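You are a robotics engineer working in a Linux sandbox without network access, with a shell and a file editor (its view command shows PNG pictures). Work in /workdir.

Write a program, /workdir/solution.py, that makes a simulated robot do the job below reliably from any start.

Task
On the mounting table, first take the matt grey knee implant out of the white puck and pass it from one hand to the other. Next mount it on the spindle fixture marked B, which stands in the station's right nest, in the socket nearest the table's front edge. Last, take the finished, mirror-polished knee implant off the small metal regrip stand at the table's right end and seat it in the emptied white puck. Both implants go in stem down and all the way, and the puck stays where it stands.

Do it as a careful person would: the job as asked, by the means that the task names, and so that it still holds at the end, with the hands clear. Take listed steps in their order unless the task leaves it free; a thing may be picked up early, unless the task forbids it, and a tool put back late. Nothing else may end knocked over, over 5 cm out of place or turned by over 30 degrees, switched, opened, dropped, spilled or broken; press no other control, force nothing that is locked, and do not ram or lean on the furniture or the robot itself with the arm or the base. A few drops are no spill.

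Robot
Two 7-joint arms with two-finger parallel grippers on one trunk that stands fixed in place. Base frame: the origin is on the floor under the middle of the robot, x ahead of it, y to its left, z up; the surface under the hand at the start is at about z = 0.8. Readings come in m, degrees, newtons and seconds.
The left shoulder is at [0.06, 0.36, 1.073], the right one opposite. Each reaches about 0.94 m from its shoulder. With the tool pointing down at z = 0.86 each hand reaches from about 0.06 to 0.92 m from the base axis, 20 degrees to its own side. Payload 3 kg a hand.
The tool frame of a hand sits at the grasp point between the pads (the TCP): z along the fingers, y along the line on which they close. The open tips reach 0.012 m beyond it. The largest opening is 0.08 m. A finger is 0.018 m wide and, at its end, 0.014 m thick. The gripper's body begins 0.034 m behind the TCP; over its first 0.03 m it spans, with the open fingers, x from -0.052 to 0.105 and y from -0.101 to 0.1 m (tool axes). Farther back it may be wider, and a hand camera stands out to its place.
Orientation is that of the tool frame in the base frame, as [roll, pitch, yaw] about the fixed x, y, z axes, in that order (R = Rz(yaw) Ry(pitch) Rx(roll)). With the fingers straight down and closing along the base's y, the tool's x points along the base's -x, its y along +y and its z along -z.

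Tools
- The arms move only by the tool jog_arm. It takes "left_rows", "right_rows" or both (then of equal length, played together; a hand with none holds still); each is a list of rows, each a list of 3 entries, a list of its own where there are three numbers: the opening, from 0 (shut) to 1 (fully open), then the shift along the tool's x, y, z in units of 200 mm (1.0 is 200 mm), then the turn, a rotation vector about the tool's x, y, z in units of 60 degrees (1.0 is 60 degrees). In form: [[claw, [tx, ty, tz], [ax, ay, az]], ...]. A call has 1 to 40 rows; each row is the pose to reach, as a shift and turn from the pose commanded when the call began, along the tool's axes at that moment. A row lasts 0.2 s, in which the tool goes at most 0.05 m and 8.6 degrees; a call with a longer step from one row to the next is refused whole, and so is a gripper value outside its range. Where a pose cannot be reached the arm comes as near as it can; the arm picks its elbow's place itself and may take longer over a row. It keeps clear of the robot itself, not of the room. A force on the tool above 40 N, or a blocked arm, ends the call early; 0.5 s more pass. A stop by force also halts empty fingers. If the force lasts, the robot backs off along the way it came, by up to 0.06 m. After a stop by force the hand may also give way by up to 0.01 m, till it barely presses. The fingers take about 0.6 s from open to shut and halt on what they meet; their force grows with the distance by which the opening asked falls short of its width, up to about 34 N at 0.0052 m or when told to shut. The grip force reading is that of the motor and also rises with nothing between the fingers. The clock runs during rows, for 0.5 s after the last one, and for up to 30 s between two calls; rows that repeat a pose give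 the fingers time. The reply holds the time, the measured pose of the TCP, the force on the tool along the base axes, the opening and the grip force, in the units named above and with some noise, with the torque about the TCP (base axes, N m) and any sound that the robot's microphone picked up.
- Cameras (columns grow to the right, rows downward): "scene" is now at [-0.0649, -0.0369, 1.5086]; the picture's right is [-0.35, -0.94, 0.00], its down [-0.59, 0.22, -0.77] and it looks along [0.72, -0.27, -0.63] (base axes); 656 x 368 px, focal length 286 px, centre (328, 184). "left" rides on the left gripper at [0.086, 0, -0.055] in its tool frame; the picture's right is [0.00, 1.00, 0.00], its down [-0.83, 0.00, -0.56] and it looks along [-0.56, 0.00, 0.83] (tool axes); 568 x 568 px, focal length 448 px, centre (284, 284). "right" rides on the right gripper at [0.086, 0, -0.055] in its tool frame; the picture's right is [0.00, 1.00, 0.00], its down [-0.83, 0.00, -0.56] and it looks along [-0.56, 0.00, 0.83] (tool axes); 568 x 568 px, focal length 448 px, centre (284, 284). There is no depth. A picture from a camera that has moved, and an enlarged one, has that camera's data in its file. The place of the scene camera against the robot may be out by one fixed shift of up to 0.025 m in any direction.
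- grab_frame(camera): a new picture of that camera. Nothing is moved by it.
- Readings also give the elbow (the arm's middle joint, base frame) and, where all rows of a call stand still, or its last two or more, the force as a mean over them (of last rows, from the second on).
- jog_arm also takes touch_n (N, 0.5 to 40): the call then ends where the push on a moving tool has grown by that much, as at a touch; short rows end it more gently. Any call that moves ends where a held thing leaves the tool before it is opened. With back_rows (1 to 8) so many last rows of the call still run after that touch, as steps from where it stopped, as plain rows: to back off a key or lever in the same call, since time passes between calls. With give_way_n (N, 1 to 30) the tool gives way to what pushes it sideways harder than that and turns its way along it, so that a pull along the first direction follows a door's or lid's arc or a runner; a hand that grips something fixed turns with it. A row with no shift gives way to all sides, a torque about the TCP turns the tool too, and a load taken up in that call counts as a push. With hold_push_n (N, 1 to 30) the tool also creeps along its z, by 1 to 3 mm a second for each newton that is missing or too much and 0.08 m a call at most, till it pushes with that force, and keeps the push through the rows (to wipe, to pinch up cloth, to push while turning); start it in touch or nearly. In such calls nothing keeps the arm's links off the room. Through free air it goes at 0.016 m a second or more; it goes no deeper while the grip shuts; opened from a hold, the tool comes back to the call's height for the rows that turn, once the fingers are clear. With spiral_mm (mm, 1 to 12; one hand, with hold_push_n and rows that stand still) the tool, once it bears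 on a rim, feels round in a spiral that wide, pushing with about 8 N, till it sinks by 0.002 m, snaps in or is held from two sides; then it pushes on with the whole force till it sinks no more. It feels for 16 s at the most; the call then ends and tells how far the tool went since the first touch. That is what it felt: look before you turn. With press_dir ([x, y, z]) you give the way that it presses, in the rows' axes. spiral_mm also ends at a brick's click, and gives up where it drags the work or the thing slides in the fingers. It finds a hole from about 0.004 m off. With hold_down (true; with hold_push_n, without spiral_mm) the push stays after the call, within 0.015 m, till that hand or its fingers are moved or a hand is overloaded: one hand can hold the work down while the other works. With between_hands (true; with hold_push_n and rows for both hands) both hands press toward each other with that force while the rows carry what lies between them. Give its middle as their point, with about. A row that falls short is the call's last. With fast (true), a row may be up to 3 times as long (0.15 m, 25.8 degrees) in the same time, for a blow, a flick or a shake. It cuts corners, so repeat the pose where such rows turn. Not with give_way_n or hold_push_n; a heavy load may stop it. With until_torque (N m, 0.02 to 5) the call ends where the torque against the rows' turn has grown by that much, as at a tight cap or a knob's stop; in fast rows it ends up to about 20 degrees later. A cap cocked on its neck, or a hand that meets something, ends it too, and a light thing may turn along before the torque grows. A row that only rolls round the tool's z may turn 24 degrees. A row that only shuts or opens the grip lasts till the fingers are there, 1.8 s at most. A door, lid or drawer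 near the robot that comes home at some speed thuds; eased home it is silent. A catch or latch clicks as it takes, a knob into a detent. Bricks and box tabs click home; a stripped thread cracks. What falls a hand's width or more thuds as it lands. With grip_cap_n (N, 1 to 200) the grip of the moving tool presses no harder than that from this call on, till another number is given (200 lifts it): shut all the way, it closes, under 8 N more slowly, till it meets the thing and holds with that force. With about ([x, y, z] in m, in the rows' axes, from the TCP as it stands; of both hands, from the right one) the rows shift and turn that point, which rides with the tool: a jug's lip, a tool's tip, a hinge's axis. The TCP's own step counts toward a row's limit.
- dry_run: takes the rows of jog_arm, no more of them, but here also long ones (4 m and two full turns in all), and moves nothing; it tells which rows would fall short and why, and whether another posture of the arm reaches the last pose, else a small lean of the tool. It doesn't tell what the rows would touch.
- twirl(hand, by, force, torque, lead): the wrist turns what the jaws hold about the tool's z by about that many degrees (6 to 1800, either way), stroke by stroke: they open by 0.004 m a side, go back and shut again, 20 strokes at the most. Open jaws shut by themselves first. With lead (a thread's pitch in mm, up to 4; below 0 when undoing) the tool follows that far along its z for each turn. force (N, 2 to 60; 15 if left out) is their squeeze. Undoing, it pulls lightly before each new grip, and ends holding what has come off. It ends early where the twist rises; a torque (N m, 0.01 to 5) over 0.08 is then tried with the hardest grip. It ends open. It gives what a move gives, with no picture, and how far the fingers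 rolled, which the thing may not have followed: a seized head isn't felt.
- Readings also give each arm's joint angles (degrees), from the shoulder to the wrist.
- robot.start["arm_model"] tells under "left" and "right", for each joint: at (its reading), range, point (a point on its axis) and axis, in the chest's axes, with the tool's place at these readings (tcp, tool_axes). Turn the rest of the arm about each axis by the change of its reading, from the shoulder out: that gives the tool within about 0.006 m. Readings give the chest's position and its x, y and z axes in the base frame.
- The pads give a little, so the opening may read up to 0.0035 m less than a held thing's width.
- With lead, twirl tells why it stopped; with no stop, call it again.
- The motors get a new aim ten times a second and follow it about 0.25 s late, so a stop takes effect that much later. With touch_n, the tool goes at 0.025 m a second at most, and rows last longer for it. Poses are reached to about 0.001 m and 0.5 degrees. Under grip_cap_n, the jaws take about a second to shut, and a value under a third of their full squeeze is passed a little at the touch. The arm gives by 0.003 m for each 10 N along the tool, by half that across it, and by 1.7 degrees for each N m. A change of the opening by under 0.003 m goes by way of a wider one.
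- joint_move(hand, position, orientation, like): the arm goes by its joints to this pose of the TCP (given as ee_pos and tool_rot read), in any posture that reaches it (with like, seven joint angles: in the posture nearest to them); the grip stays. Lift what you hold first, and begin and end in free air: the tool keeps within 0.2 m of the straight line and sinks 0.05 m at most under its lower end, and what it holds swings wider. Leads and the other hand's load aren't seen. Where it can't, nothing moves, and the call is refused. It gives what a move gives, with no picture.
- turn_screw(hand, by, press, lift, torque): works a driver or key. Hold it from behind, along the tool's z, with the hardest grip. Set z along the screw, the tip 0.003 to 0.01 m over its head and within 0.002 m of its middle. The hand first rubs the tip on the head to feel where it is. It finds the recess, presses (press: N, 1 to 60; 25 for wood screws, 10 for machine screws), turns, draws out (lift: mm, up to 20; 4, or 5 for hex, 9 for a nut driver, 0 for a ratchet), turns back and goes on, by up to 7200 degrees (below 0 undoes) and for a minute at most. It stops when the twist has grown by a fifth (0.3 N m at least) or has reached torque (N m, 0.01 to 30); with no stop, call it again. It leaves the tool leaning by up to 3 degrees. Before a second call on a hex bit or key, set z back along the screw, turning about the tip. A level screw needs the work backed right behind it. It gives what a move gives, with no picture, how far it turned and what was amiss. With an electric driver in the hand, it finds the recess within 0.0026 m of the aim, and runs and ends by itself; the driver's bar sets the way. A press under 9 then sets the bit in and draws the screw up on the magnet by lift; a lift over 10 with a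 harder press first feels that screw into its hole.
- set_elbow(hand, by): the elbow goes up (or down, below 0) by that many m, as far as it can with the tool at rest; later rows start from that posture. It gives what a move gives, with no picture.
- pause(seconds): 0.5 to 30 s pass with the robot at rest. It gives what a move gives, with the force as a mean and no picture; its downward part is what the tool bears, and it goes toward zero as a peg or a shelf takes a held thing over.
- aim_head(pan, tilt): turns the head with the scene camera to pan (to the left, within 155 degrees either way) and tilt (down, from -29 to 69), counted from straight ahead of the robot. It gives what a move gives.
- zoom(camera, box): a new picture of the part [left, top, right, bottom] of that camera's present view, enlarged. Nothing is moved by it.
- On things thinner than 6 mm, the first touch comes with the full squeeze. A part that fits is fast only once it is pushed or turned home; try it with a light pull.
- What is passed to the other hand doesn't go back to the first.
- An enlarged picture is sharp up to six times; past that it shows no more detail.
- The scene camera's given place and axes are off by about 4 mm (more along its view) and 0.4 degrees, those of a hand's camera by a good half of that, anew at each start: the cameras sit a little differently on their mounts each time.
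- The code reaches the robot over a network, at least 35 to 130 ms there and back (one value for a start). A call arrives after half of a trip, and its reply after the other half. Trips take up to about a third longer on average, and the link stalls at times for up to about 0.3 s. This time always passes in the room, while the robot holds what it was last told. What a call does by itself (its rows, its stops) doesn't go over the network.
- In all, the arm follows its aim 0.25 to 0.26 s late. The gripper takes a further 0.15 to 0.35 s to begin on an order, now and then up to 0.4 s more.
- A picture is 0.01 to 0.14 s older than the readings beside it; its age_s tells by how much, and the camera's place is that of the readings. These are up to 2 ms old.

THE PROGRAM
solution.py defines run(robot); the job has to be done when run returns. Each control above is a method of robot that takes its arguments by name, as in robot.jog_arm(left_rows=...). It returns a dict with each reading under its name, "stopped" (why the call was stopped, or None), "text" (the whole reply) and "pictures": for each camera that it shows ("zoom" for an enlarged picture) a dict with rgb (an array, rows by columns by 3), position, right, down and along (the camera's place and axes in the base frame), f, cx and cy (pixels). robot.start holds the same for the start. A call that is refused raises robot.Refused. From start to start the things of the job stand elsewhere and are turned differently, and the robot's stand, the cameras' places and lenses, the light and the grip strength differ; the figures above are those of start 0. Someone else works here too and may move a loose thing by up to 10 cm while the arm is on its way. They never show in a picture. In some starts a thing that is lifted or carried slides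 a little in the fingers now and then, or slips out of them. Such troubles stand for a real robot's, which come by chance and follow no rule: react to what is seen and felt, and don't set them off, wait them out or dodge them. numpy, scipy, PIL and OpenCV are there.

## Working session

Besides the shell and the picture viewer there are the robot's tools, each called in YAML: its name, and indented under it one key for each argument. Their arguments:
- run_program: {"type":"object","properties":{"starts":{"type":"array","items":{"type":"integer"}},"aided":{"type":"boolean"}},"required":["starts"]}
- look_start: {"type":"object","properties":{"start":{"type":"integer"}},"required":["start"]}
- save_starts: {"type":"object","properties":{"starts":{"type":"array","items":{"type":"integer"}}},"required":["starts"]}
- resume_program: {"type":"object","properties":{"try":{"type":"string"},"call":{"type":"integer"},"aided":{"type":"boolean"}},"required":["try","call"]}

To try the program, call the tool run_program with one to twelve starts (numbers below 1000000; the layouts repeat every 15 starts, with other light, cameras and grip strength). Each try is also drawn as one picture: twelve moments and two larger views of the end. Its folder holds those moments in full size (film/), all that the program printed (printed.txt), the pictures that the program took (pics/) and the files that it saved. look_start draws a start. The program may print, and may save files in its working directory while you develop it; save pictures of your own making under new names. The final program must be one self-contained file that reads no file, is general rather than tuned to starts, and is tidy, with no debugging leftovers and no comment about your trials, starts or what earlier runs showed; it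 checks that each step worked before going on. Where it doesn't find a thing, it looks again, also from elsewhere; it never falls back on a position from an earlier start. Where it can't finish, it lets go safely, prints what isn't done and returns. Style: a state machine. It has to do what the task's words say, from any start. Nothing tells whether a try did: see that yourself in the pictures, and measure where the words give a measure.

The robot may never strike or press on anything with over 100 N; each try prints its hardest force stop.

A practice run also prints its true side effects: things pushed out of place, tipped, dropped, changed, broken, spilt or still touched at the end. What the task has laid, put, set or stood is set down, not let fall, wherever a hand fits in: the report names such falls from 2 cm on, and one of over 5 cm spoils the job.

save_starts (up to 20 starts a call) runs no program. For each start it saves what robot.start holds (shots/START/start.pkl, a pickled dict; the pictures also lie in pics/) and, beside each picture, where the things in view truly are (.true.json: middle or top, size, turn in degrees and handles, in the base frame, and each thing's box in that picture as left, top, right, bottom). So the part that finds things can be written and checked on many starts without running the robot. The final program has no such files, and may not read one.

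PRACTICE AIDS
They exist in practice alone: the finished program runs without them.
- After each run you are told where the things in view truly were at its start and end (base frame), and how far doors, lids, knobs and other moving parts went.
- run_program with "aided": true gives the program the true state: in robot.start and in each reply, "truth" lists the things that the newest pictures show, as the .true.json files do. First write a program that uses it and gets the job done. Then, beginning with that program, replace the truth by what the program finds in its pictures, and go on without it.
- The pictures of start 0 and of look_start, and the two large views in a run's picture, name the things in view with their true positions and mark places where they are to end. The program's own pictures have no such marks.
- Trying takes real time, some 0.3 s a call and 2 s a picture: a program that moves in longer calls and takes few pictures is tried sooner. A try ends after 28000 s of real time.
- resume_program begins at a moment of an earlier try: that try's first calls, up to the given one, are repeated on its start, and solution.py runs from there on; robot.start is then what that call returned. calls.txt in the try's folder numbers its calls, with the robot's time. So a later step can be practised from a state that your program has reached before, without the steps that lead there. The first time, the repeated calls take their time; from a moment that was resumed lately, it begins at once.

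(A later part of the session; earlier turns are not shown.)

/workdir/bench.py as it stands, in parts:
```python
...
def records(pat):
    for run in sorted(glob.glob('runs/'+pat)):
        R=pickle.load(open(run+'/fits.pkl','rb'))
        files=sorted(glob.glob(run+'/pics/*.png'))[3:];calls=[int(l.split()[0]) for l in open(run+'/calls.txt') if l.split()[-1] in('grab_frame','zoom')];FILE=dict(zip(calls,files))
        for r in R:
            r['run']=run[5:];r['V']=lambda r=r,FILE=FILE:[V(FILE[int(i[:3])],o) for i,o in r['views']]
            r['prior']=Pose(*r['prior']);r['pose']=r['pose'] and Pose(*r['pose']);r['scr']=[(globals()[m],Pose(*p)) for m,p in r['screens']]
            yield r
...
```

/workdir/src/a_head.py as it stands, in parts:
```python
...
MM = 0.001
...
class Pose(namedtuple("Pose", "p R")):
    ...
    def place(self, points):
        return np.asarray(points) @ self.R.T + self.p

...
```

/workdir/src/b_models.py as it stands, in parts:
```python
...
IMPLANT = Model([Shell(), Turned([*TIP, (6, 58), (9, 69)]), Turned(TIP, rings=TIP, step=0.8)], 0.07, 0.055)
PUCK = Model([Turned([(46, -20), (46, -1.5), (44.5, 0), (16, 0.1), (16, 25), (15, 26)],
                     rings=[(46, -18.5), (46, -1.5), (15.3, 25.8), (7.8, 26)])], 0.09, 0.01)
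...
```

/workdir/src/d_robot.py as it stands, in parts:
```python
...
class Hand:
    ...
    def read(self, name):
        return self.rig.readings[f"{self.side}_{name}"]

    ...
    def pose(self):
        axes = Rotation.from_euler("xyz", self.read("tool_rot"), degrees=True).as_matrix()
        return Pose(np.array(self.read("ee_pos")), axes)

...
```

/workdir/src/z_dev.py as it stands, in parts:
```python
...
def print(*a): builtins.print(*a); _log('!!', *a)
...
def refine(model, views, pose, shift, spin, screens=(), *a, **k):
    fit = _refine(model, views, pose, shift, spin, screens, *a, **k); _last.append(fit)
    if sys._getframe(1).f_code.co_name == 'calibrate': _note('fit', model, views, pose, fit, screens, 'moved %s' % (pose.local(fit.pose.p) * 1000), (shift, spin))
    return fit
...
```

View /workdir/runs/029_start105/film.png

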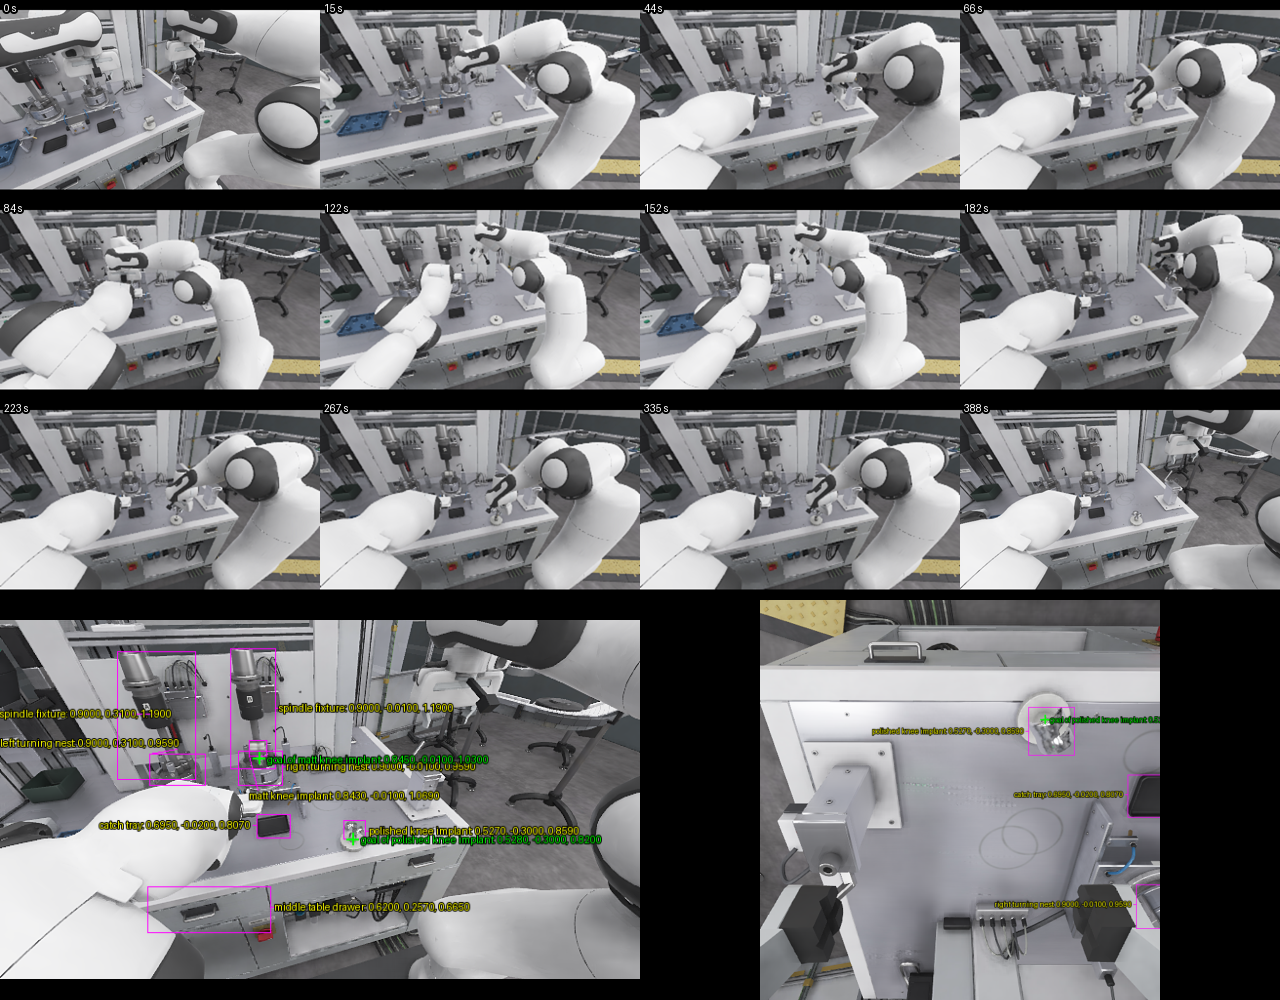

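```bash
cd /workdir && cat bench.py; cat edit.py; grep -h "search PUCK" runs/02[6-9]*/log.txt | sed 's/  */ /g' | grep -v "^search PUCK \['[0-9]*_right'\]" | cut -c1-140
```

```text
exec(open('/workdir/fitlib.py').read())
def records(pat):
    for run in sorted(glob.glob('runs/'+pat)):
        R=pickle.load(open(run+'/fits.pkl','rb'))
        files=sorted(glob.glob(run+'/pics/*.png'))[3:];calls=[int(l.split()[0]) for l in open(run+'/calls.txt') if l.split()[-1] in('grab_frame','zoom')];FILE=dict(zip(calls,files))
        for r in R:
            r['run']=run[5:];r['V']=lambda r=r,FILE=FILE:[V(FILE[int(i[:3])],o) for i,o in r['views']]
            r['prior']=Pose(*r['prior']);r['pose']=r['pose'] and Pose(*r['pose']);r['scr']=[(globals()[m],Pose(*p)) for m,p in r['screens']]
            yield r
def tool_of(v): return Pose(v.camera.p-v.camera.R@np.zeros(3),v.camera.R)@MOUNT.inverse()
def sub(f,a,b):
    f='/workdir/src/'+f;s=open(f).read();assert s.count(a)==1,(f,s.count(a),a);open(f,'w').write(s.replace(a,b))
search PUCK ['019_right', '021_right'] score 0.45 p [ 529.6 -300.3 819.6] yaw 0.0 lean 0.0 ERR [-0.4 -0.3 -0.4] yaw 0.0 tilt 0.0/0 rival 0.1
search PUCK ['019_right', '021_right'] score 0.50 p [ 535.8 -249.2 818.5] yaw 0.0 lean 0.0 ERR [-0.2 0.8 -1.5] yaw 0.0 tilt 0.0/0 rival 0.15
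search PUCK ['019_right', '021_right'] score 0.48 p [ 428.2 -349.1 819.2] yaw 0.0 lean 0.0 ERR [ 0.2 0.9 -0.8] yaw 0.0 tilt 0.0/0 rival 0.10
search PUCK ['019_right', '021_right'] score 0.49 p [ 410.9 -299.9 819.9] yaw 0.0 lean 0.0 ERR [-0.1 0.1 -0.1] yaw 0.0 tilt 0.0/0 rival 0.11
search PUCK ['019_right', '021_right'] score 0.45 p [ 464.5 -300.3 819.5] yaw 0.0 lean 0.0 ERR [-0.5 -0.3 -0.5] yaw 0.0 tilt 0.0/0 rival 0.1
search PUCK ['019_right', '021_right'] score 0.46 p [ 577.8 -300.2 819.6] yaw 0.0 lean 0.0 ERR [-0.2 -0.2 -0.4] yaw 0.0 tilt 0.0/0 rival 0.0
search PUCK ['019_right', '021_right'] score 0.48 p [ 446.9 -300. 818.5] yaw 0.0 lean 0.0 ERR [-0.1 0. -1.5] yaw 0.0 tilt 0.0/0 rival 0.12 1
search PUCK ['019_right', '021_right'] score 0.48 p [ 451.7 -300. 820.1] yaw 0.0 lean 0.0 ERR [-0.3 -0. 0.1] yaw 0.0 tilt 0.0/0 rival 0.13 1
search PUCK ['019_right', '021_right'] score 0.46 p [ 504.5 -300.5 820.7] yaw 0.0 lean 0.0 ERR [-0.5 -0.5 0.7] yaw 0.0 tilt 0.0/0 rival 0.13
search PUCK ['019_right', '021_right'] score 0.48 p [ 552. -250. 819.8] yaw 0.0 lean 0.0 ERR [ 0. 0. -0.2] yaw 0.0 tilt 0.0/0 rival 0.12 1.6
search PUCK ['019_right', '021_right'] score 0.44 p [ 592.7 -250.1 819.1] yaw 0.0 lean 0.0 ERR [-0.3 -0.1 -0.9] yaw 0.0 tilt 0.0/0 rival 0.0
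search PUCK ['019_right', '021_right'] score 0.50 p [ 453.7 -300. 819.6] yaw 0.0 lean 0.0 ERR [-0.3 0. -0.4] yaw 0.0 tilt 0.0/0 rival 0.13 1
search PUCK ['019_right', '021_right'] score 0.48 p [ 422.1 -299.2 818.8] yaw 0.0 lean 0.0 ERR [ 0.1 0.8 -1.2] yaw 0.0 tilt 0.0/0 rival 0.11
search PUCK ['019_right', '021_right'] score 0.49 p [ 560.1 -299.1 820.3] yaw 0.0 lean 0.0 ERR [0.1 0.9 0.3] yaw 0.0 tilt 0.0/0 rival 0.11 1
search PUCK ['019_right', '021_right'] score 0.47 p [ 454.2 -300. 819.3] yaw 0.0 lean 0.0 ERR [ 0.2 -0. -0.7] yaw 0.0 tilt 0.0/0 rival 0.09 
search PUCK ['019_right', '021_right'] score 0.48 p [ 593.1 -250. 820.1] yaw 0.0 lean 0.0 rival 0.12 1.8s
search PUCK ['019_right', '021_right'] score 0.46 p [ 454.1 -300.1 819.6] yaw 0.0 lean 0.0 rival 0.13 1.7s
search PUCK ['019_right', '021_right'] score 0.45 p [ 421.9 -300.4 820.8] yaw 0.0 lean 0.0 rival 0.10 1.9s
search PUCK ['019_right', '021_right'] score 0.49 p [ 559.3 -300.3 821.3] yaw 0.0 lean 0.0 rival 0.09 2.2s
search PUCK ['019_right', '021_right'] score 0.52 p [ 453.8 -299.9 819. ] yaw 0.0 lean 0.0 rival 0.10 1.8s
search PUCK ['019_right', '021_right'] score 0.42 p [ 529.5 -299.5 822.3] yaw 0.0 lean 0.0 rival 0.14 1.8s
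search PUCK ['019_right', '021_right'] score 0.41 p [ 464.8 -299.6 820.4] yaw 0.0 lean 0.0 rival 0.10 1.5s
search PUCK ['019_right', '021_right'] score 0.47 p [ 577.2 -299.9 821.1] yaw 0.0 lean 0.0 rival 0.09 2.0s
search PUCK ['019_right', '021_right'] score 0.49 p [ 447.1 -299.2 819.8] yaw 0.0 lean 0.0 rival 0.14 1.7s
search PUCK ['019_right', '021_right'] score 0.48 p [ 452. -299.8 820.9] yaw 0.0 lean 0.0 rival 0.14 1.7s
search PUCK ['019_right', '021_right'] score 0.49 p [ 504.5 -299.1 821.1] yaw 0.0 lean 0.0 rival 0.13 1.9s
search PUCK ['019_right', '021_right'] score 0.51 p [ 552.2 -250. 819.4] yaw 0.0 lean 0.0 rival 0.12 2.2s
```

```bash
cd /workdir && cat fitlib.py; cat > tmp/pz.py <<'EOF'
exec(open('/workdir/bench.py').read())
import sys
np.set_printoptions(precision=1,suppress=True)
last=None
for pat in ('026*','027*','028*','029*'):
  for r in records(pat):
    if r['model']=='PUCK' and r['state'] in('insert_polished',):
        if r['run']==last: 
            k+=1
            if k>1: continue
        else: k=0
        last=r['run']
        v=r['V']()
        f=refine(PUCK,v,r['pose'],(2*MM,2*MM,2*MM),(0,0,0),r['scr'],rounds=16)
        print(r['run'],'fixed',r['pose'].p*1000,'%.2f'%r['score'],'free',f.pose.p*1000,'%.2f'%f.score, 'true', r['true'] and r['true'][0]*1000)
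EOF
python3 tmp/pz.py
```

```text
exec(open('/workdir/vt.py').read())
def cma(f,x0,sig,iters=40,n=None,seed=0,verbose=False):
    """maximise f"""
    x0=np.array(x0,float);sig=np.array(sig,float);N=len(x0);rng=np.random.default_rng(seed)
    lam=n or 4+int(3*np.log(N))*2;mu=lam//2;w=np.log(mu+.5)-np.log(np.arange(1,mu+1));w/=w.sum();me=1/np.sum(w**2)
    cc=(4+me/N)/(N+4+2*me/N);cs=(me+2)/(N+me+5);c1=2/((N+1.3)**2+me);cm=min(1-c1,2*(me-2+1/me)/((N+2)**2+me));ds=1+2*max(0,np.sqrt((me-1)/(N+1))-1)+cs
    pc=np.zeros(N);ps=np.zeros(N);C=np.eye(N);m=np.zeros(N);s=1.0;chi=np.sqrt(N)*(1-1/(4*N))
    for it in range(iters):
        D,B=np.linalg.eigh(C);D=np.sqrt(np.maximum(D,1e-12));z=rng.normal(size=(lam,N));y=(z*D)@B.T
        v=np.array([f(x0+sig*(m+s*yy)) for yy in y]);o=np.argsort(-v)[:mu];yw=w@y[o];m=m+s*yw
        ps=(1-cs)*ps+np.sqrt(cs*(2-cs)*me)*(B@(w@z[o]));pc=(1-cc)*pc+np.sqrt(cc*(2-cc)*me)*yw
        C=(1-c1-cm)*C+c1*np.outer(pc,pc)+cm*(y[o].T*w)@y[o];s*=np.exp(cs/ds*(np.linalg.norm(ps)/chi-1))
        if verbose and it%verbose==0: print(it,round(v.max(),4),round(s,3),flush=True)
    x=x0+sig*m
    return x,f(x)
def setcam(v,x):
    if not hasattr(v,'cam0'): v.cam0=v.camera
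    v.camera=v.cam0@Pose(np.array(x[:3])*MM,turn(np.array(x[3:6],float)))
def score(v,model,pose,blur,screens=(),total=False):
    P,T=model.edges(pose,v.camera.p,screens);P=pose.place(P);s=v.shows(P,3)
    if not s.any(): return 0
    return float(v.agreement(P[s][None],T[s]@pose.R.T,blur)[0])/(1 if total else max(30,s.sum()))
MOUNT=Pose(np.array([85.64,0,-54.63])*MM,np.array([[0,-0.8272,-0.5619],[1,0,0],[0,-0.5619,0.8272]]))
def calib(pic,gap=0.08):
    v=View(pic);tool=v.camera@MOUNT.inverse()
    fit=refine(pads(gap),[v],tool,[0.004]*3,[0,0,0],rounds=16)
    return v.camera.R.T@(tool.p-fit.pose.p),fit.score
026_start0 fixed [ 530.4 -300.   819.6] 0.60 free [ 530.4 -300.1  819.3] 0.60 true [ 530. -300.  820.]
026_start0 fixed [ 530.5 -300.2  819.6] 0.58 free [ 530.6 -300.3  819.2] 0.58 true [ 530. -300.  820.]
026_start7 fixed [ 535.9 -250.   818.5] 0.59 free [ 535.9 -249.9  818.6] 0.59 true [ 536. -250.  820.]
026_start7 fixed [ 535.8 -250.1  818.5] 0.60 free [ 535.8 -250.   818.8] 0.61 true [ 536. -250.  820.]
026_start8 fixed [ 427.5 -350.5  819.2] 0.60 free [ 427.5 -350.6  819. ] 0.60 true [ 428. -350.  820.]
026_start8 fixed [ 427.8 -350.5  819.2] 0.63 free [ 427.8 -350.6  818.9] 0.64 true [ 428. -350.  820.]
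026_start9 fixed [ 411.5 -299.9  819.9] 0.61 free [ 411.6 -300.   819.5] 0.62 true [ 411. -300.  820.]
026_start9 fixed [ 411.5 -299.9  819.9] 0.59 free [ 411.7 -300.   819.3] 0.61 true [ 411. -300.  820.]
027_start1 fixed [ 465.6 -300.2  819.5] 0.54 free [ 465.6 -300.2  819.4] 0.54 true [ 465. -300.  820.]
027_start1 fixed [ 465.6 -300.1  819.5] 0.55 free [ 465.7 -300.2  819.2] 0.55 true [ 465. -300.  820.]
027_start2 fixed [ 578.2 -300.1  819.6] 0.58 free [ 578.3 -300.2  819.2] 0.58 true [ 578. -300.  820.]
027_start2 fixed [ 578.5 -300.4  819.6] 0.59 free [ 578.5 -300.5  819.3] 0.60 true [ 578. -300.  820.]
027_start3 fixed [ 448.2 -299.5  818.5] 0.51 free [ 448.1 -299.4  819.1] 0.52 true [ 447. -300.  820.]
027_start3 fixed [ 448.4 -299.9  818.5] 0.50 free [ 448.3 -299.8  819.1] 0.52 true [ 447. -300.  820.]
027_start4 fixed [ 452.5 -300.2  820.1] 0.54 free [ 452.5 -300.3  819.2] 0.56 true [ 452. -300.  820.]
027_start4 fixed [ 452.4 -300.4  820.1] 0.55 free [ 452.5 -300.6  819.3] 0.58 true [ 452. -300.  820.]
027_start5 fixed [ 505.  -300.3  820.7] 0.47 free [ 505.1 -300.6  819.1] 0.55 true [ 505. -300.  820.]
027_start5 fixed [ 505.  -300.2  820.7] 0.49 free [ 505.1 -300.5  819.4] 0.56 true [ 505. -300.  820.]
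027_start6 fixed [ 552.3 -250.3  819.8] 0.57 free [ 552.4 -250.4  819.1] 0.59 true [ 552. -250.  820.]
027_start6 fixed [ 552.2 -250.4  819.8] 0.59 free [ 552.2 -250.5  819.3] 0.61 true [ 552. -250.  820.]
028_start10 fixed [ 593.1 -250.4  819.1] 0.60 free [ 593.1 -250.4  819. ] 0.60 true [ 593. -250.  820.]
028_start10 fixed [ 592.9 -250.6  819.1] 0.63 free [ 592.9 -250.6  819.1] 0.63 true [ 593. -250.  820.]
028_start11 fixed [ 453.9 -299.7  819.6] 0.61 free [ 453.9 -299.7  819.7] 0.61 true [ 454. -300.  820.]
028_start11 fixed [ 453.9 -299.7  819.6] 0.62 free [ 453.9 -299.7  819.6] 0.62 true [ 454. -300.  820.]
028_start12 fixed [ 422.1 -300.3  818.8] 0.59 free [ 422.  -300.2  819.2] 0.60 true [ 422. -300.  820.]
028_start12 fixed [ 422.  -300.1  818.8] 0.60 free [ 422.  -300.1  818.9] 0.60 true [ 422. -300.  820.]
028_start13 fixed [ 559.5 -300.   820.3] 0.56 free [ 559.6 -300.2  819.2] 0.59 true [ 560. -300.  820.]
028_start13 fixed [ 559.2 -300.   820.3] 0.61 free [ 559.3 -300.1  819.6] 0.64 true [ 559. -300.  820.]
028_start14 fixed [ 454.3 -300.7  819.3] 0.61 free [ 454.3 -300.8  819.1] 0.61 true [ 454. -300.  820.]
028_start14 fixed [ 454.1 -300.4  819.3] 0.59 free [ 454.1 -300.5  818.8] 0.60 true [ 454. -300.  820.]
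029_start100 fixed [ 592.2 -250.3  820.1] 0.65 free [ 592.2 -250.4  819.8] 0.65 true None
029_start100 fixed [ 592.  -250.4  820.1] 0.64 free [ 592.  -250.4  819.9] 0.64 true None
029_start101 fixed [ 455.1 -300.7  819.6] 0.59 free [ 455.1 -300.8  819.2] 0.59 true None
029_start101 fixed [ 455.  -300.5  819.6] 0.59 free [ 455.1 -300.7  818.9] 0.61 true None
029_start102 fixed [ 422.4 -300.9  820.8] 0.58 free [ 422.5 -301.1  819.8] 0.63 true None
029_start102 fixed [ 422.4 -300.6  820.8] 0.54 free [ 422.4 -301.   819.7] 0.62 true None
029_start103 fixed [ 559.9 -300.2  821.3] 0.45 free [ 560.2 -300.8  819.2] 0.61 true None
029_start103 fixed [ 560.1 -300.2  821.3] 0.43 free [ 560.5 -300.8  819. ] 0.62 true None
029_start104 fixed [ 453.6 -300.6  819. ] 0.63 free [ 453.6 -300.6  819. ] 0.63 true None
029_start104 fixed [ 453.8 -300.8  819. ] 0.66 free [ 453.8 -300.8  819.2] 0.66 true None
029_start105 fixed [ 528.8 -299.7  822.3] 0.39 free [ 530.5 -300.6  818.8] 0.55 true None
029_start105 fixed [ 528.8 -299.6  822.3] 0.39 free [ 530.5 -300.5  819.3] 0.56 true None
029_start106 fixed [ 465.5 -300.2  820.4] 0.48 free [ 465.7 -300.6  819.1] 0.54 true None
029_start106 fixed [ 465.4 -300.3  820.4] 0.52 free [ 465.6 -300.6  819.3] 0.59 true None
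029_start107 fixed [ 578.5 -300.8  821.1] 0.48 free [ 578.6 -301.3  819.3] 0.64 true None
029_start107 fixed [ 578.4 -300.6  821.1] 0.47 free [ 578.5 -301.2  819.3] 0.62 true None
029_start108 fixed [ 447.3 -300.   819.8] 0.55 free [ 447.5 -300.1  819. ] 0.57 true None
029_start108 fixed [ 447.1 -299.7  819.8] 0.56 free [ 447.4 -299.9  818.9] 0.59 true None
029_start109 fixed [ 452.2 -300.3  820.9] 0.49 free [ 452.6 -300.8  819.1] 0.59 true None
029_start109 fixed [ 452.2 -300.1  820.9] 0.48 free [ 452.5 -300.5  819.2] 0.59 true None
029_start110 fixed [ 505.  -300.   821.1] 0.47 free [ 505.2 -300.5  819. ] 0.63 true None
029_start110 fixed [ 505.2 -300.   821.1] 0.46 free [ 505.5 -300.4  819.2] 0.59 true None
029_start111 fixed [ 552.2 -250.6  819.4] 0.61 free [ 552.2 -250.7  819.2] 0.62 true None
029_start111 fixed [ 552.3 -250.4  819.4] 0.63 free [ 552.3 -250.4  819.3] 0.63 true None
```

```bash
cd /workdir && sed -n '/== find_matt/,/== clear_right/p' runs/029_start110/log.txt | cut -c1-260 | sed 's/  */ /g'; cat > tmp/hz.py <<'EOF'
exec(open('/workdir/bench.py').read())
np.set_printoptions(precision=1,suppress=True)
rows={}
for pat in ('027*','028*','029*'):
  for r in records(pat):
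    if r['model']=='IMPLANT' and r['state'] in('hook_matt','hook_polished'):
        v=r['V']()
        f=refine(IMPLANT,v,r['pose'],(1.5*MM,1.5*MM,2*MM),(1,1,2),r['scr'],rounds=16)
        rows.setdefault((r['state'],r['run']),[]).append('%.1f(%.2f)->%.1f(%.2f) d%s'%(r['pose'].p[2]*1000,r['score'],f.pose.p[2]*1000,f.score,(f.pose.place([0,0,.06])-r['pose'].place([0,0,.06]))[:2]*1000))
for k in sorted(rows): print(k[0][5:],k[1][4:],' | '.join(rows[k]))
EOF
python3 tmp/hz.py
```

```text
== find_matt
 15 t32 jog right 5 [0.42, -0.4494, 1.3003] g79.8 F [0.3, -0.4, 0.0] q [-37, -32, 15, 115, 8, 96, -23] 
search FULL_PUCK ['017_scene'] score 0.50 p [ 489.9 -304.7 820.3] yaw -92.0 lean 0.0 rival 0.35 3.4s
 18 t41 jog right 21 [0.498, -0.3907, 1.0211] g79.8 F [-0.3, 0.3, -1.1] q [-14, -15, 9, 142, 9, 54, -106] 
 20 t45 jog right 15 [0.5736, -0.327, 1.0196] g79.8 F [0.7, 0.2, 0.6] q [-6, 0, 9, 125, 2, 59, -163] 
search PUCK ['019_right', '021_right'] score 0.49 p [ 504.5 -299.1 821.1] yaw 0.0 lean 0.0 rival 0.13 1.9s
search IMPLANT ['019_right', '021_right'] score 0.59 p [ 504.6 -299.3 820.7] yaw -90.0 lean 0.0 rival 0.44 2.2s
== hook_matt
 22 t51 jog right 8 [0.5053, -0.2993, 0.9402] g74.0 F [0.1, 0.1, 0.5] q [-3, -5, 11, 146, 2, 39, -173] 
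fit IMPLANT ['023_right'] score 0.68 p [ 505.2 -299.5 820.3] yaw -90.0 lean 0.4 moved [ 0.2 0.6 -0.5] n/f 0.68 0.69
 24 t53 jog right 3 [0.5044, -0.3001, 0.9183] g74.0 F [-0.3, 0.0, 0.4] q [-3, -2, 11, 147, 1, 35, -173] 
 25 t56 jog right 11 [0.5049, -0.2995, 0.8774] g74.0 F [-0.2, -0.2, -0.1] q [-3, 4, 10, 147, -2, 28, -171] 
fit IMPLANT ['026_right'] score 0.60 p [ 504.8 -299.6 820.1] yaw -89.8 lean 0.1 moved [ 0.2 -0.4 -0.2] n/f 0.60 0.60
 27 t58 jog right 1 [0.5049, -0.2994, 0.8775] g47.9 F [0.3, 0.1, -0.8] q [-3, 4, 10, 147, -2, 28, -171] 
 28 t60 jog right 6 [0.5048, -0.2995, 0.8864] g47.9 F [-0.3, -0.2, -2.9] q [-3, 3, 11, 147, -1, 30, -172] 
 29 t61 jog right 1 [0.505, -0.299, 0.8853] g45.7 F [0.1, 0.7, -0.4] q [-3, 3, 11, 147, -1, 30, -171] stopped in row 1 (right hand): the held thing left the tool; the commanded pose is now the 
 30 t63 jog right 8 [0.5057, -0.299, 0.9366] g45.7 F [0.3, 0.1, -3.1] q [-3, -4, 11, 146, 1, 38, -173] 
== hand_over
 31 t66 jog right 13 [0.676, -0.1624, 1.0937] g45.7 F [0.2, -0.5, -3.9] q [5, 17, 15, 93, -5, 70, -150] 
 32 t68 jog right 7 [0.6768, 0.017, 1.0957] g45.7 F [0.3, 0.6, -3.0] q [19, 34, 18, 67, -10, 80, -135] 
fit IMPLANT ['033_right'] score 0.65 p [ 675.8 18.1 1032.8] yaw -98.6 lean 1.0 moved [-0.7 -0.6 0.1] n/f 0.65 0.65 0.65 0.65 0.41 0.24
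 34 t71 jog left 6 [0.6303, 0.0254, 1.0592] g40.0 F [-0.1, 0.0, -1.1] q [107, 42, -79, 120, -145, 24, -168] 
 35 t74 jog left 11 [0.6735, 0.0191, 1.0604] g40.0 F [0.1, -0.3, 0.6] q [97, 44, -73, 111, -147, 22, -167] 
 36 t75 jog left 3 [0.6743, 0.0178, 1.0603] g40.0 F [-0.9, -0.3, 0.2] q [97, 44, -73, 110, -147, 22, -167] 
 37 t77 jog left 1 [0.6741, 0.0174, 1.0601] g10.9 F [0.5, 0.8, 0.2] q [97, 44, -73, 110, -146, 22, -167] 
 38 t78 jog right 1 [0.6769, 0.0173, 1.0963] g80.1 F [-0.2, 1.0, 0.2] q [19, 35, 18, 67, -10, 80, -135] 
== clear_right
matt start1 819.7(0.65)->820.1(0.66) d[0.2 0. ] | 820.1(0.63)->820.2(0.63) d[0.1 0. ]
matt start2 819.8(0.70)->820.0(0.71) d[ 0.1 -0. ] | 820.0(0.59)->820.1(0.60) d[ 0. -0.]
matt start3 819.3(0.64)->819.8(0.66) d[ 0.3 -0. ] | 819.9(0.56)->820.0(0.56) d[ 0.1 -0. ]
matt start4 819.9(0.63)->820.0(0.63) d[-0.1 -0. ] | 819.9(0.53)->820.0(0.53) d[ 0. -0.]
matt start5 820.1(0.65)->820.1(0.65) d[-0. -0.] | 820.2(0.56)->820.2(0.56) d[ 0. -0.]
matt start6 820.0(0.71)->820.1(0.71) d[-0. -0.] | 820.1(0.59)->820.2(0.60) d[ 0. -0.]
matt start10 819.6(0.69)->819.8(0.70) d[ 0.1 -0. ] | 819.8(0.56)->819.9(0.56) d[0. 0.]
matt start11 819.9(0.65)->820.1(0.66) d[ 0.1 -0. ] | 820.4(0.60)->820.4(0.61) d[0.1 0. ]
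matt start12 819.5(0.65)->819.7(0.66) d[ 0.1 -0. ] | 819.6(0.57)->819.6(0.57) d[-0. -0.]
matt start13 820.5(0.67)->820.6(0.67) d[-0.  0.] | 820.7(0.64)->820.8(0.64) d[ 0. -0.]
matt start14 819.6(0.68)->819.8(0.70) d[ 0.1 -0. ] | 819.7(0.62)->819.7(0.62) d[-0. -0.]
matt start100 820.2(0.70)->820.5(0.70) d[ 0.1 -0. ] | 820.5(0.65)->820.5(0.65) d[0. 0.]
matt start101 819.9(0.70)->820.0(0.70) d[ 0. -0.] | 819.9(0.63)->819.9(0.63) d[0. 0.]
matt start102 820.2(0.67)->820.3(0.68) d[-0.1 -0. ] | 820.2(0.65)->820.3(0.65) d[ 0. -0.]
matt start103 820.2(0.66)->819.9(0.67) d[-0.2  0. ] | 820.4(0.66)->820.4(0.66) d[ 0. -0.]
matt start104 819.7(0.67)->820.2(0.69) d[ 0.2 -0. ] | 820.1(0.64)->820.1(0.64) d[0. 0.]
matt start105 819.8(0.61)->819.7(0.62) d[-0.1  0. ] | 820.0(0.61)->820.0(0.61) d[0. 0.]
matt start106 820.0(0.63)->819.9(0.64) d[-0.1  0. ] | 820.0(0.56)->820.0(0.56) d[0. 0.]
matt start107 820.6(0.71)->820.5(0.72) d[-0.1  0. ] | 820.3(0.60)->820.3(0.60) d[-0. -0.]
matt start108 819.7(0.67)->819.8(0.68) d[-0. -0.] | 819.7(0.61)->819.7(0.61) d[-0.  0.]
matt start109 820.4(0.68)->820.3(0.69) d[-0.1 -0. ] | 820.0(0.60)->819.9(0.60) d[-0.1 -0. ]
matt start110 820.3(0.68)->820.0(0.69) d[-0.2  0. ] | 820.1(0.60)->820.1(0.60) d[-0. -0.]
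matt start111 819.7(0.72)->819.9(0.72) d[ 0.1 -0. ] | 819.9(0.63)->819.9(0.63) d[ 0. -0.]
polished start1 989.6(0.61)->989.9(0.61) d[0.1 0.1] | 989.7(0.54)->989.7(0.54) d[-0. -0.]
polished start2 989.5(0.59)->989.8(0.60) d[0.1 0. ] | 990.0(0.56)->990.1(0.56) d[0. 0.]
polished start3 989.5(0.61)->989.5(0.62) d[ 0.  -0.1] | 989.7(0.56)->989.8(0.56) d[0. 0.]
polished start4 989.8(0.60)->989.7(0.62) d[-0.1 -0.2] | 990.1(0.55)->990.1(0.56) d[-0.  0.]
polished start5 989.9(0.59)->990.1(0.60) d[-0.1 -0.2] | 990.1(0.53)->990.1(0.52) d[0. 0.]
polished start6 989.6(0.57)->990.0(0.56) d[0.1 0.1] | 990.0(0.53)->990.1(0.53) d[0.  0.1]
polished start10 989.6(0.58)->989.7(0.58) d[-0.1 -0.2] | 990.0(0.51)->990.1(0.51) d[0.  0.1]
polished start11 990.0(0.63)->990.4(0.64) d[0.1 0.1] | 990.1(0.55)->990.2(0.55) d[0.  0.1]
polished start12 989.5(0.60)->989.7(0.61) d[ 0.  -0.1] | 989.7(0.56)->989.7(0.56) d[0. 0.]
polished start13 990.0(0.60)->990.3(0.61) d[0.1 0.1] | 990.1(0.56)->990.1(0.57) d[-0.  0.]
polished start14 989.5(0.62)->989.7(0.63) d[0. 0.] | 989.7(0.56)->989.7(0.56) d[0. 0.]
polished start100 989.9(0.59)->990.5(0.58) d[0.2 0.1] | 990.5(0.55)->990.6(0.55) d[0.  0.1]
polished start101 989.6(0.64)->989.8(0.64) d[-0.1 -0.1] | 989.7(0.59)->989.7(0.59) d[-0.  0.]
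polished start102 990.4(0.64)->990.6(0.64) d[-0. -0.] | 990.3(0.57)->990.3(0.56) d[ 0. -0.]
polished start103 990.2(0.62)->990.3(0.62) d[0. 0.] | 990.3(0.55)->990.4(0.55) d[-0.1 -0.2]
polished start104 989.7(0.64)->990.0(0.64) d[0.1 0.1] | 989.8(0.58)->989.9(0.58) d[0. 0.]
polished start105 990.1(0.57)->989.6(0.59) d[-0.3 -0.5] | 989.8(0.55)->989.8(0.55) d[-0.  -0.1]
polished start106 989.7(0.59)->989.6(0.61) d[-0.1 -0.2] | 989.8(0.52)->989.8(0.52) d[0. 0.]
polished start107 990.0(0.63)->989.9(0.63) d[-0.1 -0.1] | 990.4(0.55)->990.5(0.56) d[0. 0.]
polished start108 989.9(0.64)->989.9(0.66) d[-0.  -0.1] | 989.6(0.55)->989.6(0.55) d[-0. -0.]
polished start109 990.1(0.63)->990.1(0.63) d[-0.  -0.1] | 989.9(0.58)->989.9(0.58) d[-0. -0.]
polished start110 990.1(0.63)->989.7(0.65) d[-0.3 -0.3] | 990.0(0.58)->990.0(0.58) d[-0.  0.]
polished start111 989.6(0.61)->990.0(0.62) d[0.1 0.1] | 989.7(0.57)->989.8(0.57) d[0. 0.]
```

```bash
cd /workdir && grep -l "left the tool" runs/02[2-9]*/log.txt; grep -h "left the tool" runs/02[2-9]*/log.txt | cut -c1-120; echo; for d in runs/02[7-9]*; do echo $d $(grep -A12 "== hook_" $d/log.txt | grep -E "g4[0-9]\.[0-9] F" | sed -E 's/.*, ([01]\.[0-9]+)\] g([0-9.]+) F \[.*, (-?[0-9.]+)\] q.*/\1:\2:\3/' | tr '\n' ' '); done | cut -c6-220; sed -n 27,31p runs/029_start110/calls.txt; ls runs/029_start110
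```

```text
runs/028_start10/log.txt
runs/029_start110/log.txt
   75 t164 jog right 1 [0.645, -0.6005, 1.0554] g46.1 F [-0.5, 0.7, -0.4] q [-23, 15, 1, 101, 0, 64, 98] stopped in row 
   29 t61 jog right 1 [0.505, -0.299, 0.8853] g45.7 F [0.1, 0.7, -0.4] q [-3, 3, 11, 147, -1, 30, -171] stopped in row 1

027_start1 0.8778:48.1:-0.3 0.8869:48.1:-3.5 0.8882:46.1:0.5 0.937:46.1:-2.6 1.058:46.3:-0.6 1.1074:46.3:-3.3
027_start2 0.8776:48.1:-0.1 0.8866:48.1:-1.9 0.8875:45.8:-0.1 0.9375:45.8:-3.0 1.0487:48.5:-0.5 1.0571:48.4:-3.0 1.0585:45.7:0.4 1.1081:45.7:-3.2
027_start3 0.8771:47.9:-0.3 0.887:47.9:-2.3 0.8884:45.8:-0.6 0.938:45.8:-3.7 1.0472:49.1:-0.3 1.0565:46.1:-0.1 1.1063:46.1:-2.5
027_start4 0.8778:48.2:0.2 0.8868:48.2:-3.2 0.8878:46.1:0.2 0.9376:46.1:-2.1 1.049:48.4:0.7 1.0581:48.4:-2.3 1.0596:46.0:1.7 1.1084:46.1:-3.1 1.052:46.1:-3.0
027_start5 0.8781:48.2:0.1 0.8871:47.9:-3.1 0.8884:46.0:0.6 0.9374:45.7:-3.9 1.0574:49.5:-2.9 1.0579:46.0:-0.1 1.1089:46.2:-3.7 1.0537:46.2:-2.4
027_start6 0.878:48.1:0.4 0.8873:48.1:-2.7 0.8882:46.1:0.7 0.9375:46.1:-4.0 1.0922:46.1:-3.0 1.0481:47.7:-0.7 1.0565:48.0:-3.3 1.0576:45.8:0.6 1.1088:45.8:-3.4
028_start10 0.8783:48.0:0.4 0.8873:47.8:-2.3 0.8886:46.0:1.1 0.9391:46.0:-2.8 1.0924:46.0:-2.6 1.0479:49.8:0.9 1.0565:48.0:-2.5 1.0554:46.1:-0.4 1.1069:45.9:-3.1 1.0508:45.9:-2.8
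028_start11 0.8785:47.9:0.2 0.8869:47.9:-3.0 0.8883:46.5:0.1 0.9384:46.5:-3.2 1.0911:46.5:-3.2 1.0943:46.5:-2.8 1.0479:49.0:-0.1 1.0569:48.9:-3.3 1.0576:45.9:0.6 1.1091:45.9:-3.0 1.0515:45.9:-2.2
028_start12 0.8769:47.9:0.4 0.8854:47.9:-2.5 0.8871:45.8:0.1 0.9369:45.8:-2.1 1.0937:45.8:-2.8 1.0921:45.8:-3.0 1.0482:49.2:0.1 1.0574:45.9:-0.4 1.1079:45.9:-3.5 1.0511:45.9:-3.5
028_start13 0.8788:47.8:0.7 0.8879:47.8:-3.6 0.8892:46.3:0.1 0.9375:46.3:-3.1 1.0483:49.3:-0.1 1.0574:48.6:-2.8 1.058:45.4:-0.2 1.1086:45.4:-3.1
028_start14 0.8772:47.8:-0.2 0.8866:47.8:-2.7 0.8882:46.1:0.2 0.9374:46.1:-3.9 1.0935:46.1:-2.6 1.0476:48.6:-0.6 1.0554:49.7:-3.2 1.0564:45.9:0.5 1.1062:45.9:-2.7 1.0508:45.9:-2.7
029_start100 0.8782:48.1:-0.9 0.8867:47.9:-2.5 0.8881:45.8:-0.7 0.9397:46.0:-2.7 1.093:46.0:-2.4 1.0579:48.9:-2.8 1.0587:46.0:0.8 1.1086:46.0:-2.8 1.0545:46.0:-3.0
029_start101 0.8775:48.1:-0.3 0.887:48.1:-3.3 0.8881:45.6:-0.2 0.9377:45.6:-2.3 1.0914:45.6:-4.0 1.0474:47.0:0.5 1.0564:48.3:-3.0 1.0571:46.0:-0.5 1.1074:45.8:-3.0 1.0544:45.8:-3.3
029_start102 0.8788:48.2:0.2 0.8875:48.2:-2.3 0.8886:46.3:-0.2 0.9379:46.3:-3.6 1.094:46.3:-2.2 1.0485:49.4:-0.5 1.0579:45.8:-0.7 1.108:45.8:-2.4 1.0549:45.8:-2.5
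029_start103 0.8781:47.8:0.7 0.8873:47.8:-2.6 0.8885:45.9:-0.4 0.9374:45.9:-2.3 1.0482:48.2:0.2 1.0576:48.2:-3.5 1.0584:45.9:-0.5 1.1089:45.7:-3.6 1.0553:45.7:-2.9
029_start104 0.8769:48.1:0.5 0.8865:48.1:-2.6 0.8866:46.1:-0.2 0.937:46.1:-2.5 1.0928:46.1:-3.5 1.0933:46.1:-3.4 1.0473:48.0:-0.8 1.0563:48.0:-2.5 1.057:46.2:0.0 1.107:46.2:-3.9 1.0532:45.8:-3.0
029_start105 0.8774:48.0:0.2 0.8863:48.1:-3.1 0.8874:46.2:0.0 0.9374:46.2:-3.4 1.0992:46.2:-3.7 1.0476:49.6:0.4 1.057:46.1:0.4 1.1068:46.1:-3.0 1.0529:46.1:-3.2
029_start106 0.8782:47.8:0.0 0.8875:47.8:-2.4 0.8884:46.1:0.5 0.9387:46.1:-2.0 1.0944:46.1:-3.2 1.0481:47.8:-0.7 1.0572:47.7:-3.3 1.0586:45.8:-3.4 1.1087:45.8:-3.3 1.0515:45.8:-3.5
029_start107 0.8779:48.0:0.0 0.887:48.0:-2.7 0.888:46.0:0.0 0.9384:46.0:-3.5 1.0943:46.0:-3.5 1.0476:47.9:0.3 1.0567:47.9:-2.5 1.0576:45.9:-0.6 1.1074:45.9:-2.8 1.055:45.9:-3.3
029_start108 0.8781:47.8:0.0 0.8867:47.8:-2.8 0.8883:45.7:-0.1 0.9373:45.7:-3.5 1.0953:45.7:-2.4 1.0478:48.4:-0.6 1.0573:48.4:-3.6 1.0586:45.9:0.9 1.1077:45.9:-4.5 1.0523:45.9:-2.8
029_start109 0.8778:48.0:0.0 0.8867:48.0:-3.3 0.8869:45.9:-0.4 0.9371:46.0:-2.2 1.0975:46.0:-3.3 1.047:48.5:0.2 1.0565:48.4:-3.5 1.0574:45.8:-0.6 1.1078:45.8:-3.2
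029_start110 0.8775:47.9:-0.8 0.8864:47.9:-2.9 0.8853:45.7:-0.4 0.9366:45.7:-3.1 1.0937:45.7:-3.9 1.0957:45.7:-3.0 1.0483:48.4:0.7 1.0569:48.4:-2.9 1.0582:46.0:-0.5 1.1081:46.0:-3.1 1.0545:46.0:-2.6
029_start111 0.8779:47.9:1.0 0.8864:47.9:-3.6 0.8877:46.1:0.2 0.9366:46.1:-2.7 1.0908:46.1:-2.4 1.057:47.8:-2.6 1.058:45.9:0.0 1.1073:46.0:-3.8 1.053:46.0:-3.2
27 57.9 s jog_arm
28 59.7 s jog_arm
29 61.1 s jog_arm
30 63.3 s jog_arm
31 66.5 s jog_arm
calls.txt
film
film.png
fits.pkl
log.txt
pics
printed.txt
solution.py
```

```bash
cd /workdir && for d in runs/02[6-9]*; do echo "${d:5} $(awk '/^== /{s=$2} /^fit IMPLANT/ && (s=="hand_over"||s=="bring_matt"||s=="insert_matt"||s=="bring_polished"){match($0,/lean [0-9.]+/);l=substr($0,RSTART+5,RLENGTH-5);match($0,/moved \[[^]]*\]/);m=substr($0,RSTART+7,RLENGTH-8);n=split(m,a," ");printf "%s z%s l%s | ", substr(s,1,1) substr(s,index(s,"_")+1,1), a[3], l}' $d/log.txt)"; done | cut -c1-200
```

```text
026_start0 ho z0.3 l0.4 | bm z0.3 l1.4 | im z0.1 l1.5 | im z-0.3 l0.5 | im z0.5 l0.9 | bp z0. l0.7 | 
026_start7 ho z0.2 l0.8 | bm z0.6 l1.1 | im z0.2 l0.8 | im z-0.1 l0.7 | im z-0.1 l0.2 | bp z-0.3 l0.6 | 
026_start8 ho z-0.3 l0.2 | bm z0.9 l0.2 | im z0.1 l0.4 | im z0.3 l1.0 | bp z0.1 l0.4 | 
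026_start9 ho z-0.2 l0.8 | bm z-0.4 l2.7 | im z0.2 l0.4 | im z-0.2 l0.1 | im z0.2 l1.6 | bp z0.3 l0.3 | 
027_start1 ho z-0. l0.2 | bm z0.7 l0.0 | im z-0.5 l0.4 | im z0.9 l0.6 | bp z-0.5 l0.2 | 
027_start2 ho z0.1 l0.6 | bm z-0.8 l3.0 | im z0.5 l0.4 | im z0.1 l0.2 | bp z0.3 l0.3 | 
027_start3 ho z0. l0.4 | bm z1.3 l1.4 | im z-0.2 l0.9 | im z0.4 l0.2 | bp z-0. l0.2 | 
027_start4 ho z-0. l0.5 | bm z1.3 l0.9 | im z0.2 l0.4 | im z-2. l3.7 | im z0.3 l0.5 | im z-1. l1.7 | im z0. l3.6 | bm z-0. l0.5 | im z-0.2 l0.1 | im z0.2 l0.0 | im z0. l0.2 | im z0.2 l1.6 | bp z-0.1 l
027_start5 ho z0.1 l0.4 | bm z1.3 l0.6 | im z0.3 l0.2 | im z0.2 l1.2 | bp z0. l0.6 | 
027_start6 ho z0.4 l0.9 | bm z-0.2 l5.1 | im z-1.7 l3.8 | im z-0.2 l3.1 | im z-0.1 l2.4 | im z0.3 l1.6 | bp z0.1 l0.8 | 
028_start10 ho z0.1 l0.4 | bm z0.1 l0.7 | im z0.2 l0.5 | im z-0.1 l0.5 | bp z-0.1 l0.5 | 
028_start11 ho z-0. l0.4 | bm z-0.9 l5.1 | im z0.1 l0.5 | im z0.1 l0.2 | bp z0.5 l0.3 | 
028_start12 ho z0.1 l0.5 | bm z0.3 l4.4 | im z-0.4 l0.6 | im z0.3 l0.7 | bp z-0.3 l0.4 | 
028_start13 ho z0.4 l0.6 | bm z0.9 l0.3 | im z0. l0.2 | im z0.2 l0.5 | im z0.3 l0.2 | im z-0.5 l0.3 | bp z0.3 l1.0 | 
028_start14 ho z-0.4 l0.3 | bm z1.2 l2.2 | im z-0.2 l1.0 | im z0.2 l1.3 | im z-0.3 l0.6 | im z-0.2 l1.0 | im z0.2 l0.1 | im z0. l0.4 | im z0.1 l1.3 | bp z-0.6 l0.2 | 
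029_start100 ho z0.3 l0.6 | bm z2.2 l0.4 | im z-0.2 l0.2 | im z0.4 l1.4 | bp z0.1 l0.6 | 
029_start101 ho z-0.2 l0.6 | bm z0.6 l0.7 | im z-0.3 l0.1 | im z0. l0.3 | im z0.1 l0.2 | im z0.5 l0.3 | bp z-0.2 l0.9 | 
029_start102 ho z-0. l0.5 | bm z1.3 l0.5 | im z-0. l0.7 | im z-0.3 l0.5 | im z0.2 l1.0 | bp z0.1 l0.7 | 
029_start103 ho z-0. l1.1 | bm z1.6 l0.7 | im z0.2 l1.1 | im z0.1 l0.4 | bp z0.2 l0.2 | 
029_start104 ho z-0.1 l0.2 | bm z-1.7 l5.0 | im z0.4 l0.3 | im z-0. l0.4 | im z-0. l1.8 | bp z-0.5 l0.5 | 
029_start105 ho z0.2 l0.9 | bm z1.7 l2.0 | im z0. l0.4 | im z0.4 l0.8 | im z0. l0.2 | im z0.1 l1.0 | im z-0.2 l1.0 | im z0.6 l0.9 | bp z-0.5 l1.2 | bp z0.2 l0.4 | 
029_start106 ho z-0.2 l0.8 | bm z2.4 l0.9 | im z-0.3 l0.5 | im z-0.2 l0.2 | im z-0.4 l0.1 | im z0.4 l0.3 | im z-0.1 l0.7 | im z-0.1 l0.2 | im z0.3 l0.1 | im z0.2 l1.3 | bp z0.5 l0.7 | 
029_start107 ho z0.7 l1.3 | bm z1.9 l1.3 | im z-0.1 l0.7 | im z0.1 l1.2 | bp z0.2 l0.5 | 
029_start108 ho z-0.4 l0.6 | bm z1. l1.6 | im z0.2 l0.6 | im z-0.3 l0.3 | im z0.2 l0.7 | im z-0. l0.4 | im z0.4 l1.0 | bp z-0.5 l0.3 | 
029_start109 ho z0.3 l0.5 | bm z1.8 l0.2 | im z0.1 l0.1 | im z0.1 l0.3 | im z-1. l2.2 | bp z-0.2 l1.1 | 
029_start110 ho z0.1 l1.0 | bm z1.9 l0.4 | im z-0.2 l0.5 | im z0.1 l0.4 | im z0.7 l1.5 | bp z0.2 l0.7 | 
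029_start111 ho z0. l0.4 | bm z1.1 l3.1 | im z-0.3 l1.8 | im z0.4 l0.6 | bp z-0.4 l0.6 | 
```

```bash
cd /workdir && for d in runs/02[6-9]*; do echo "${d:5} $(awk '/^== /{s=$2} /^fit IMPLANT/ && (s=="check_matt"||s=="check_polished"){match($0,/lean [0-9.]+/);l=substr($0,RSTART,RLENGTH);t="";if(match($0,/tilt [0-9.\/]+/))t=substr($0,RSTART,RLENGTH);printf "%s %s %s | ", s, l,t}' $d/log.txt)"; done; cat shots/0/*scene*.true.json 2>/dev/null | head -60 || ls shots/0 shots/0/pics
```

```text
026_start0 check_matt lean 4.1 tilt 4.1/4 | check_polished lean 0.3 tilt 0.3/0 | 
026_start7 check_matt lean 4.6 tilt 4.6/5 | check_polished lean 5.3 tilt 5.3/5 | 
026_start8 check_matt lean 4.0 tilt 4.0/4 | check_polished lean 0.4 tilt 0.4/0 | 
026_start9 check_matt lean 5.4 tilt 5.4/5 | check_polished lean 3.1 tilt 3.1/3 | 
027_start1 check_matt lean 4.5 tilt 4.5/4 | check_polished lean 0.5 tilt 0.5/0 | 
027_start2 check_matt lean 4.4 tilt 4.4/4 | check_polished lean 0.6 tilt 0.6/0 | 
027_start3 check_matt lean 5.5 tilt 5.5/5 | check_polished lean 0.4 tilt 0.4/0 | 
027_start4 check_matt lean 5.5 tilt 5.5/5 | check_polished lean 0.4 tilt 0.4/0 | 
027_start5 check_matt lean 4.8 tilt 4.8/5 | check_polished lean 0.4 tilt 0.4/0 | 
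027_start6 check_matt lean 4.3 tilt 4.3/4 | check_polished lean 0.5 tilt 0.5/0 | 
028_start10 check_matt lean 4.9 tilt 4.9/5 | check_polished lean 0.7 tilt 0.7/0 | 
028_start11 check_matt lean 0.6 tilt 0.6/0 | check_polished lean 2.0 tilt 2.0/3 | 
028_start12 check_matt lean 0.2 tilt 0.2/0 | check_polished lean 0.5 tilt 0.5/0 | 
028_start13 check_matt lean 5.4 tilt 5.4/5 | check_polished lean 0.3 tilt 0.3/0 | 
028_start14 check_matt lean 4.9 tilt 4.9/5 | check_polished lean 0.2 tilt 0.2/0 | 
029_start100 check_matt lean 4.2  | check_polished lean 0.7  | 
029_start101 check_matt lean 5.5  | check_polished lean 0.2  | 
029_start102 check_matt lean 4.8  | check_polished lean 0.5  | 
029_start103 check_matt lean 5.5  | check_polished lean 0.5  | 
029_start104 check_matt lean 3.4  | check_polished lean 0.5  | 
029_start105 check_matt lean 5.4  | check_polished lean 0.4  | 
029_start106 check_matt lean 4.6  | check_polished lean 0.4  | 
029_start107 check_matt lean 5.5  | check_polished lean 0.4  | 
029_start108 check_matt lean 5.5  | check_polished lean 0.5  | 
029_start109 check_matt lean 5.3  | check_polished lean 1.5  | 
029_start110 check_matt lean 5.5  | check_polished lean 0.3  | 
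029_start111 check_matt lean 3.8  | check_polished lean 0.5  | 
```

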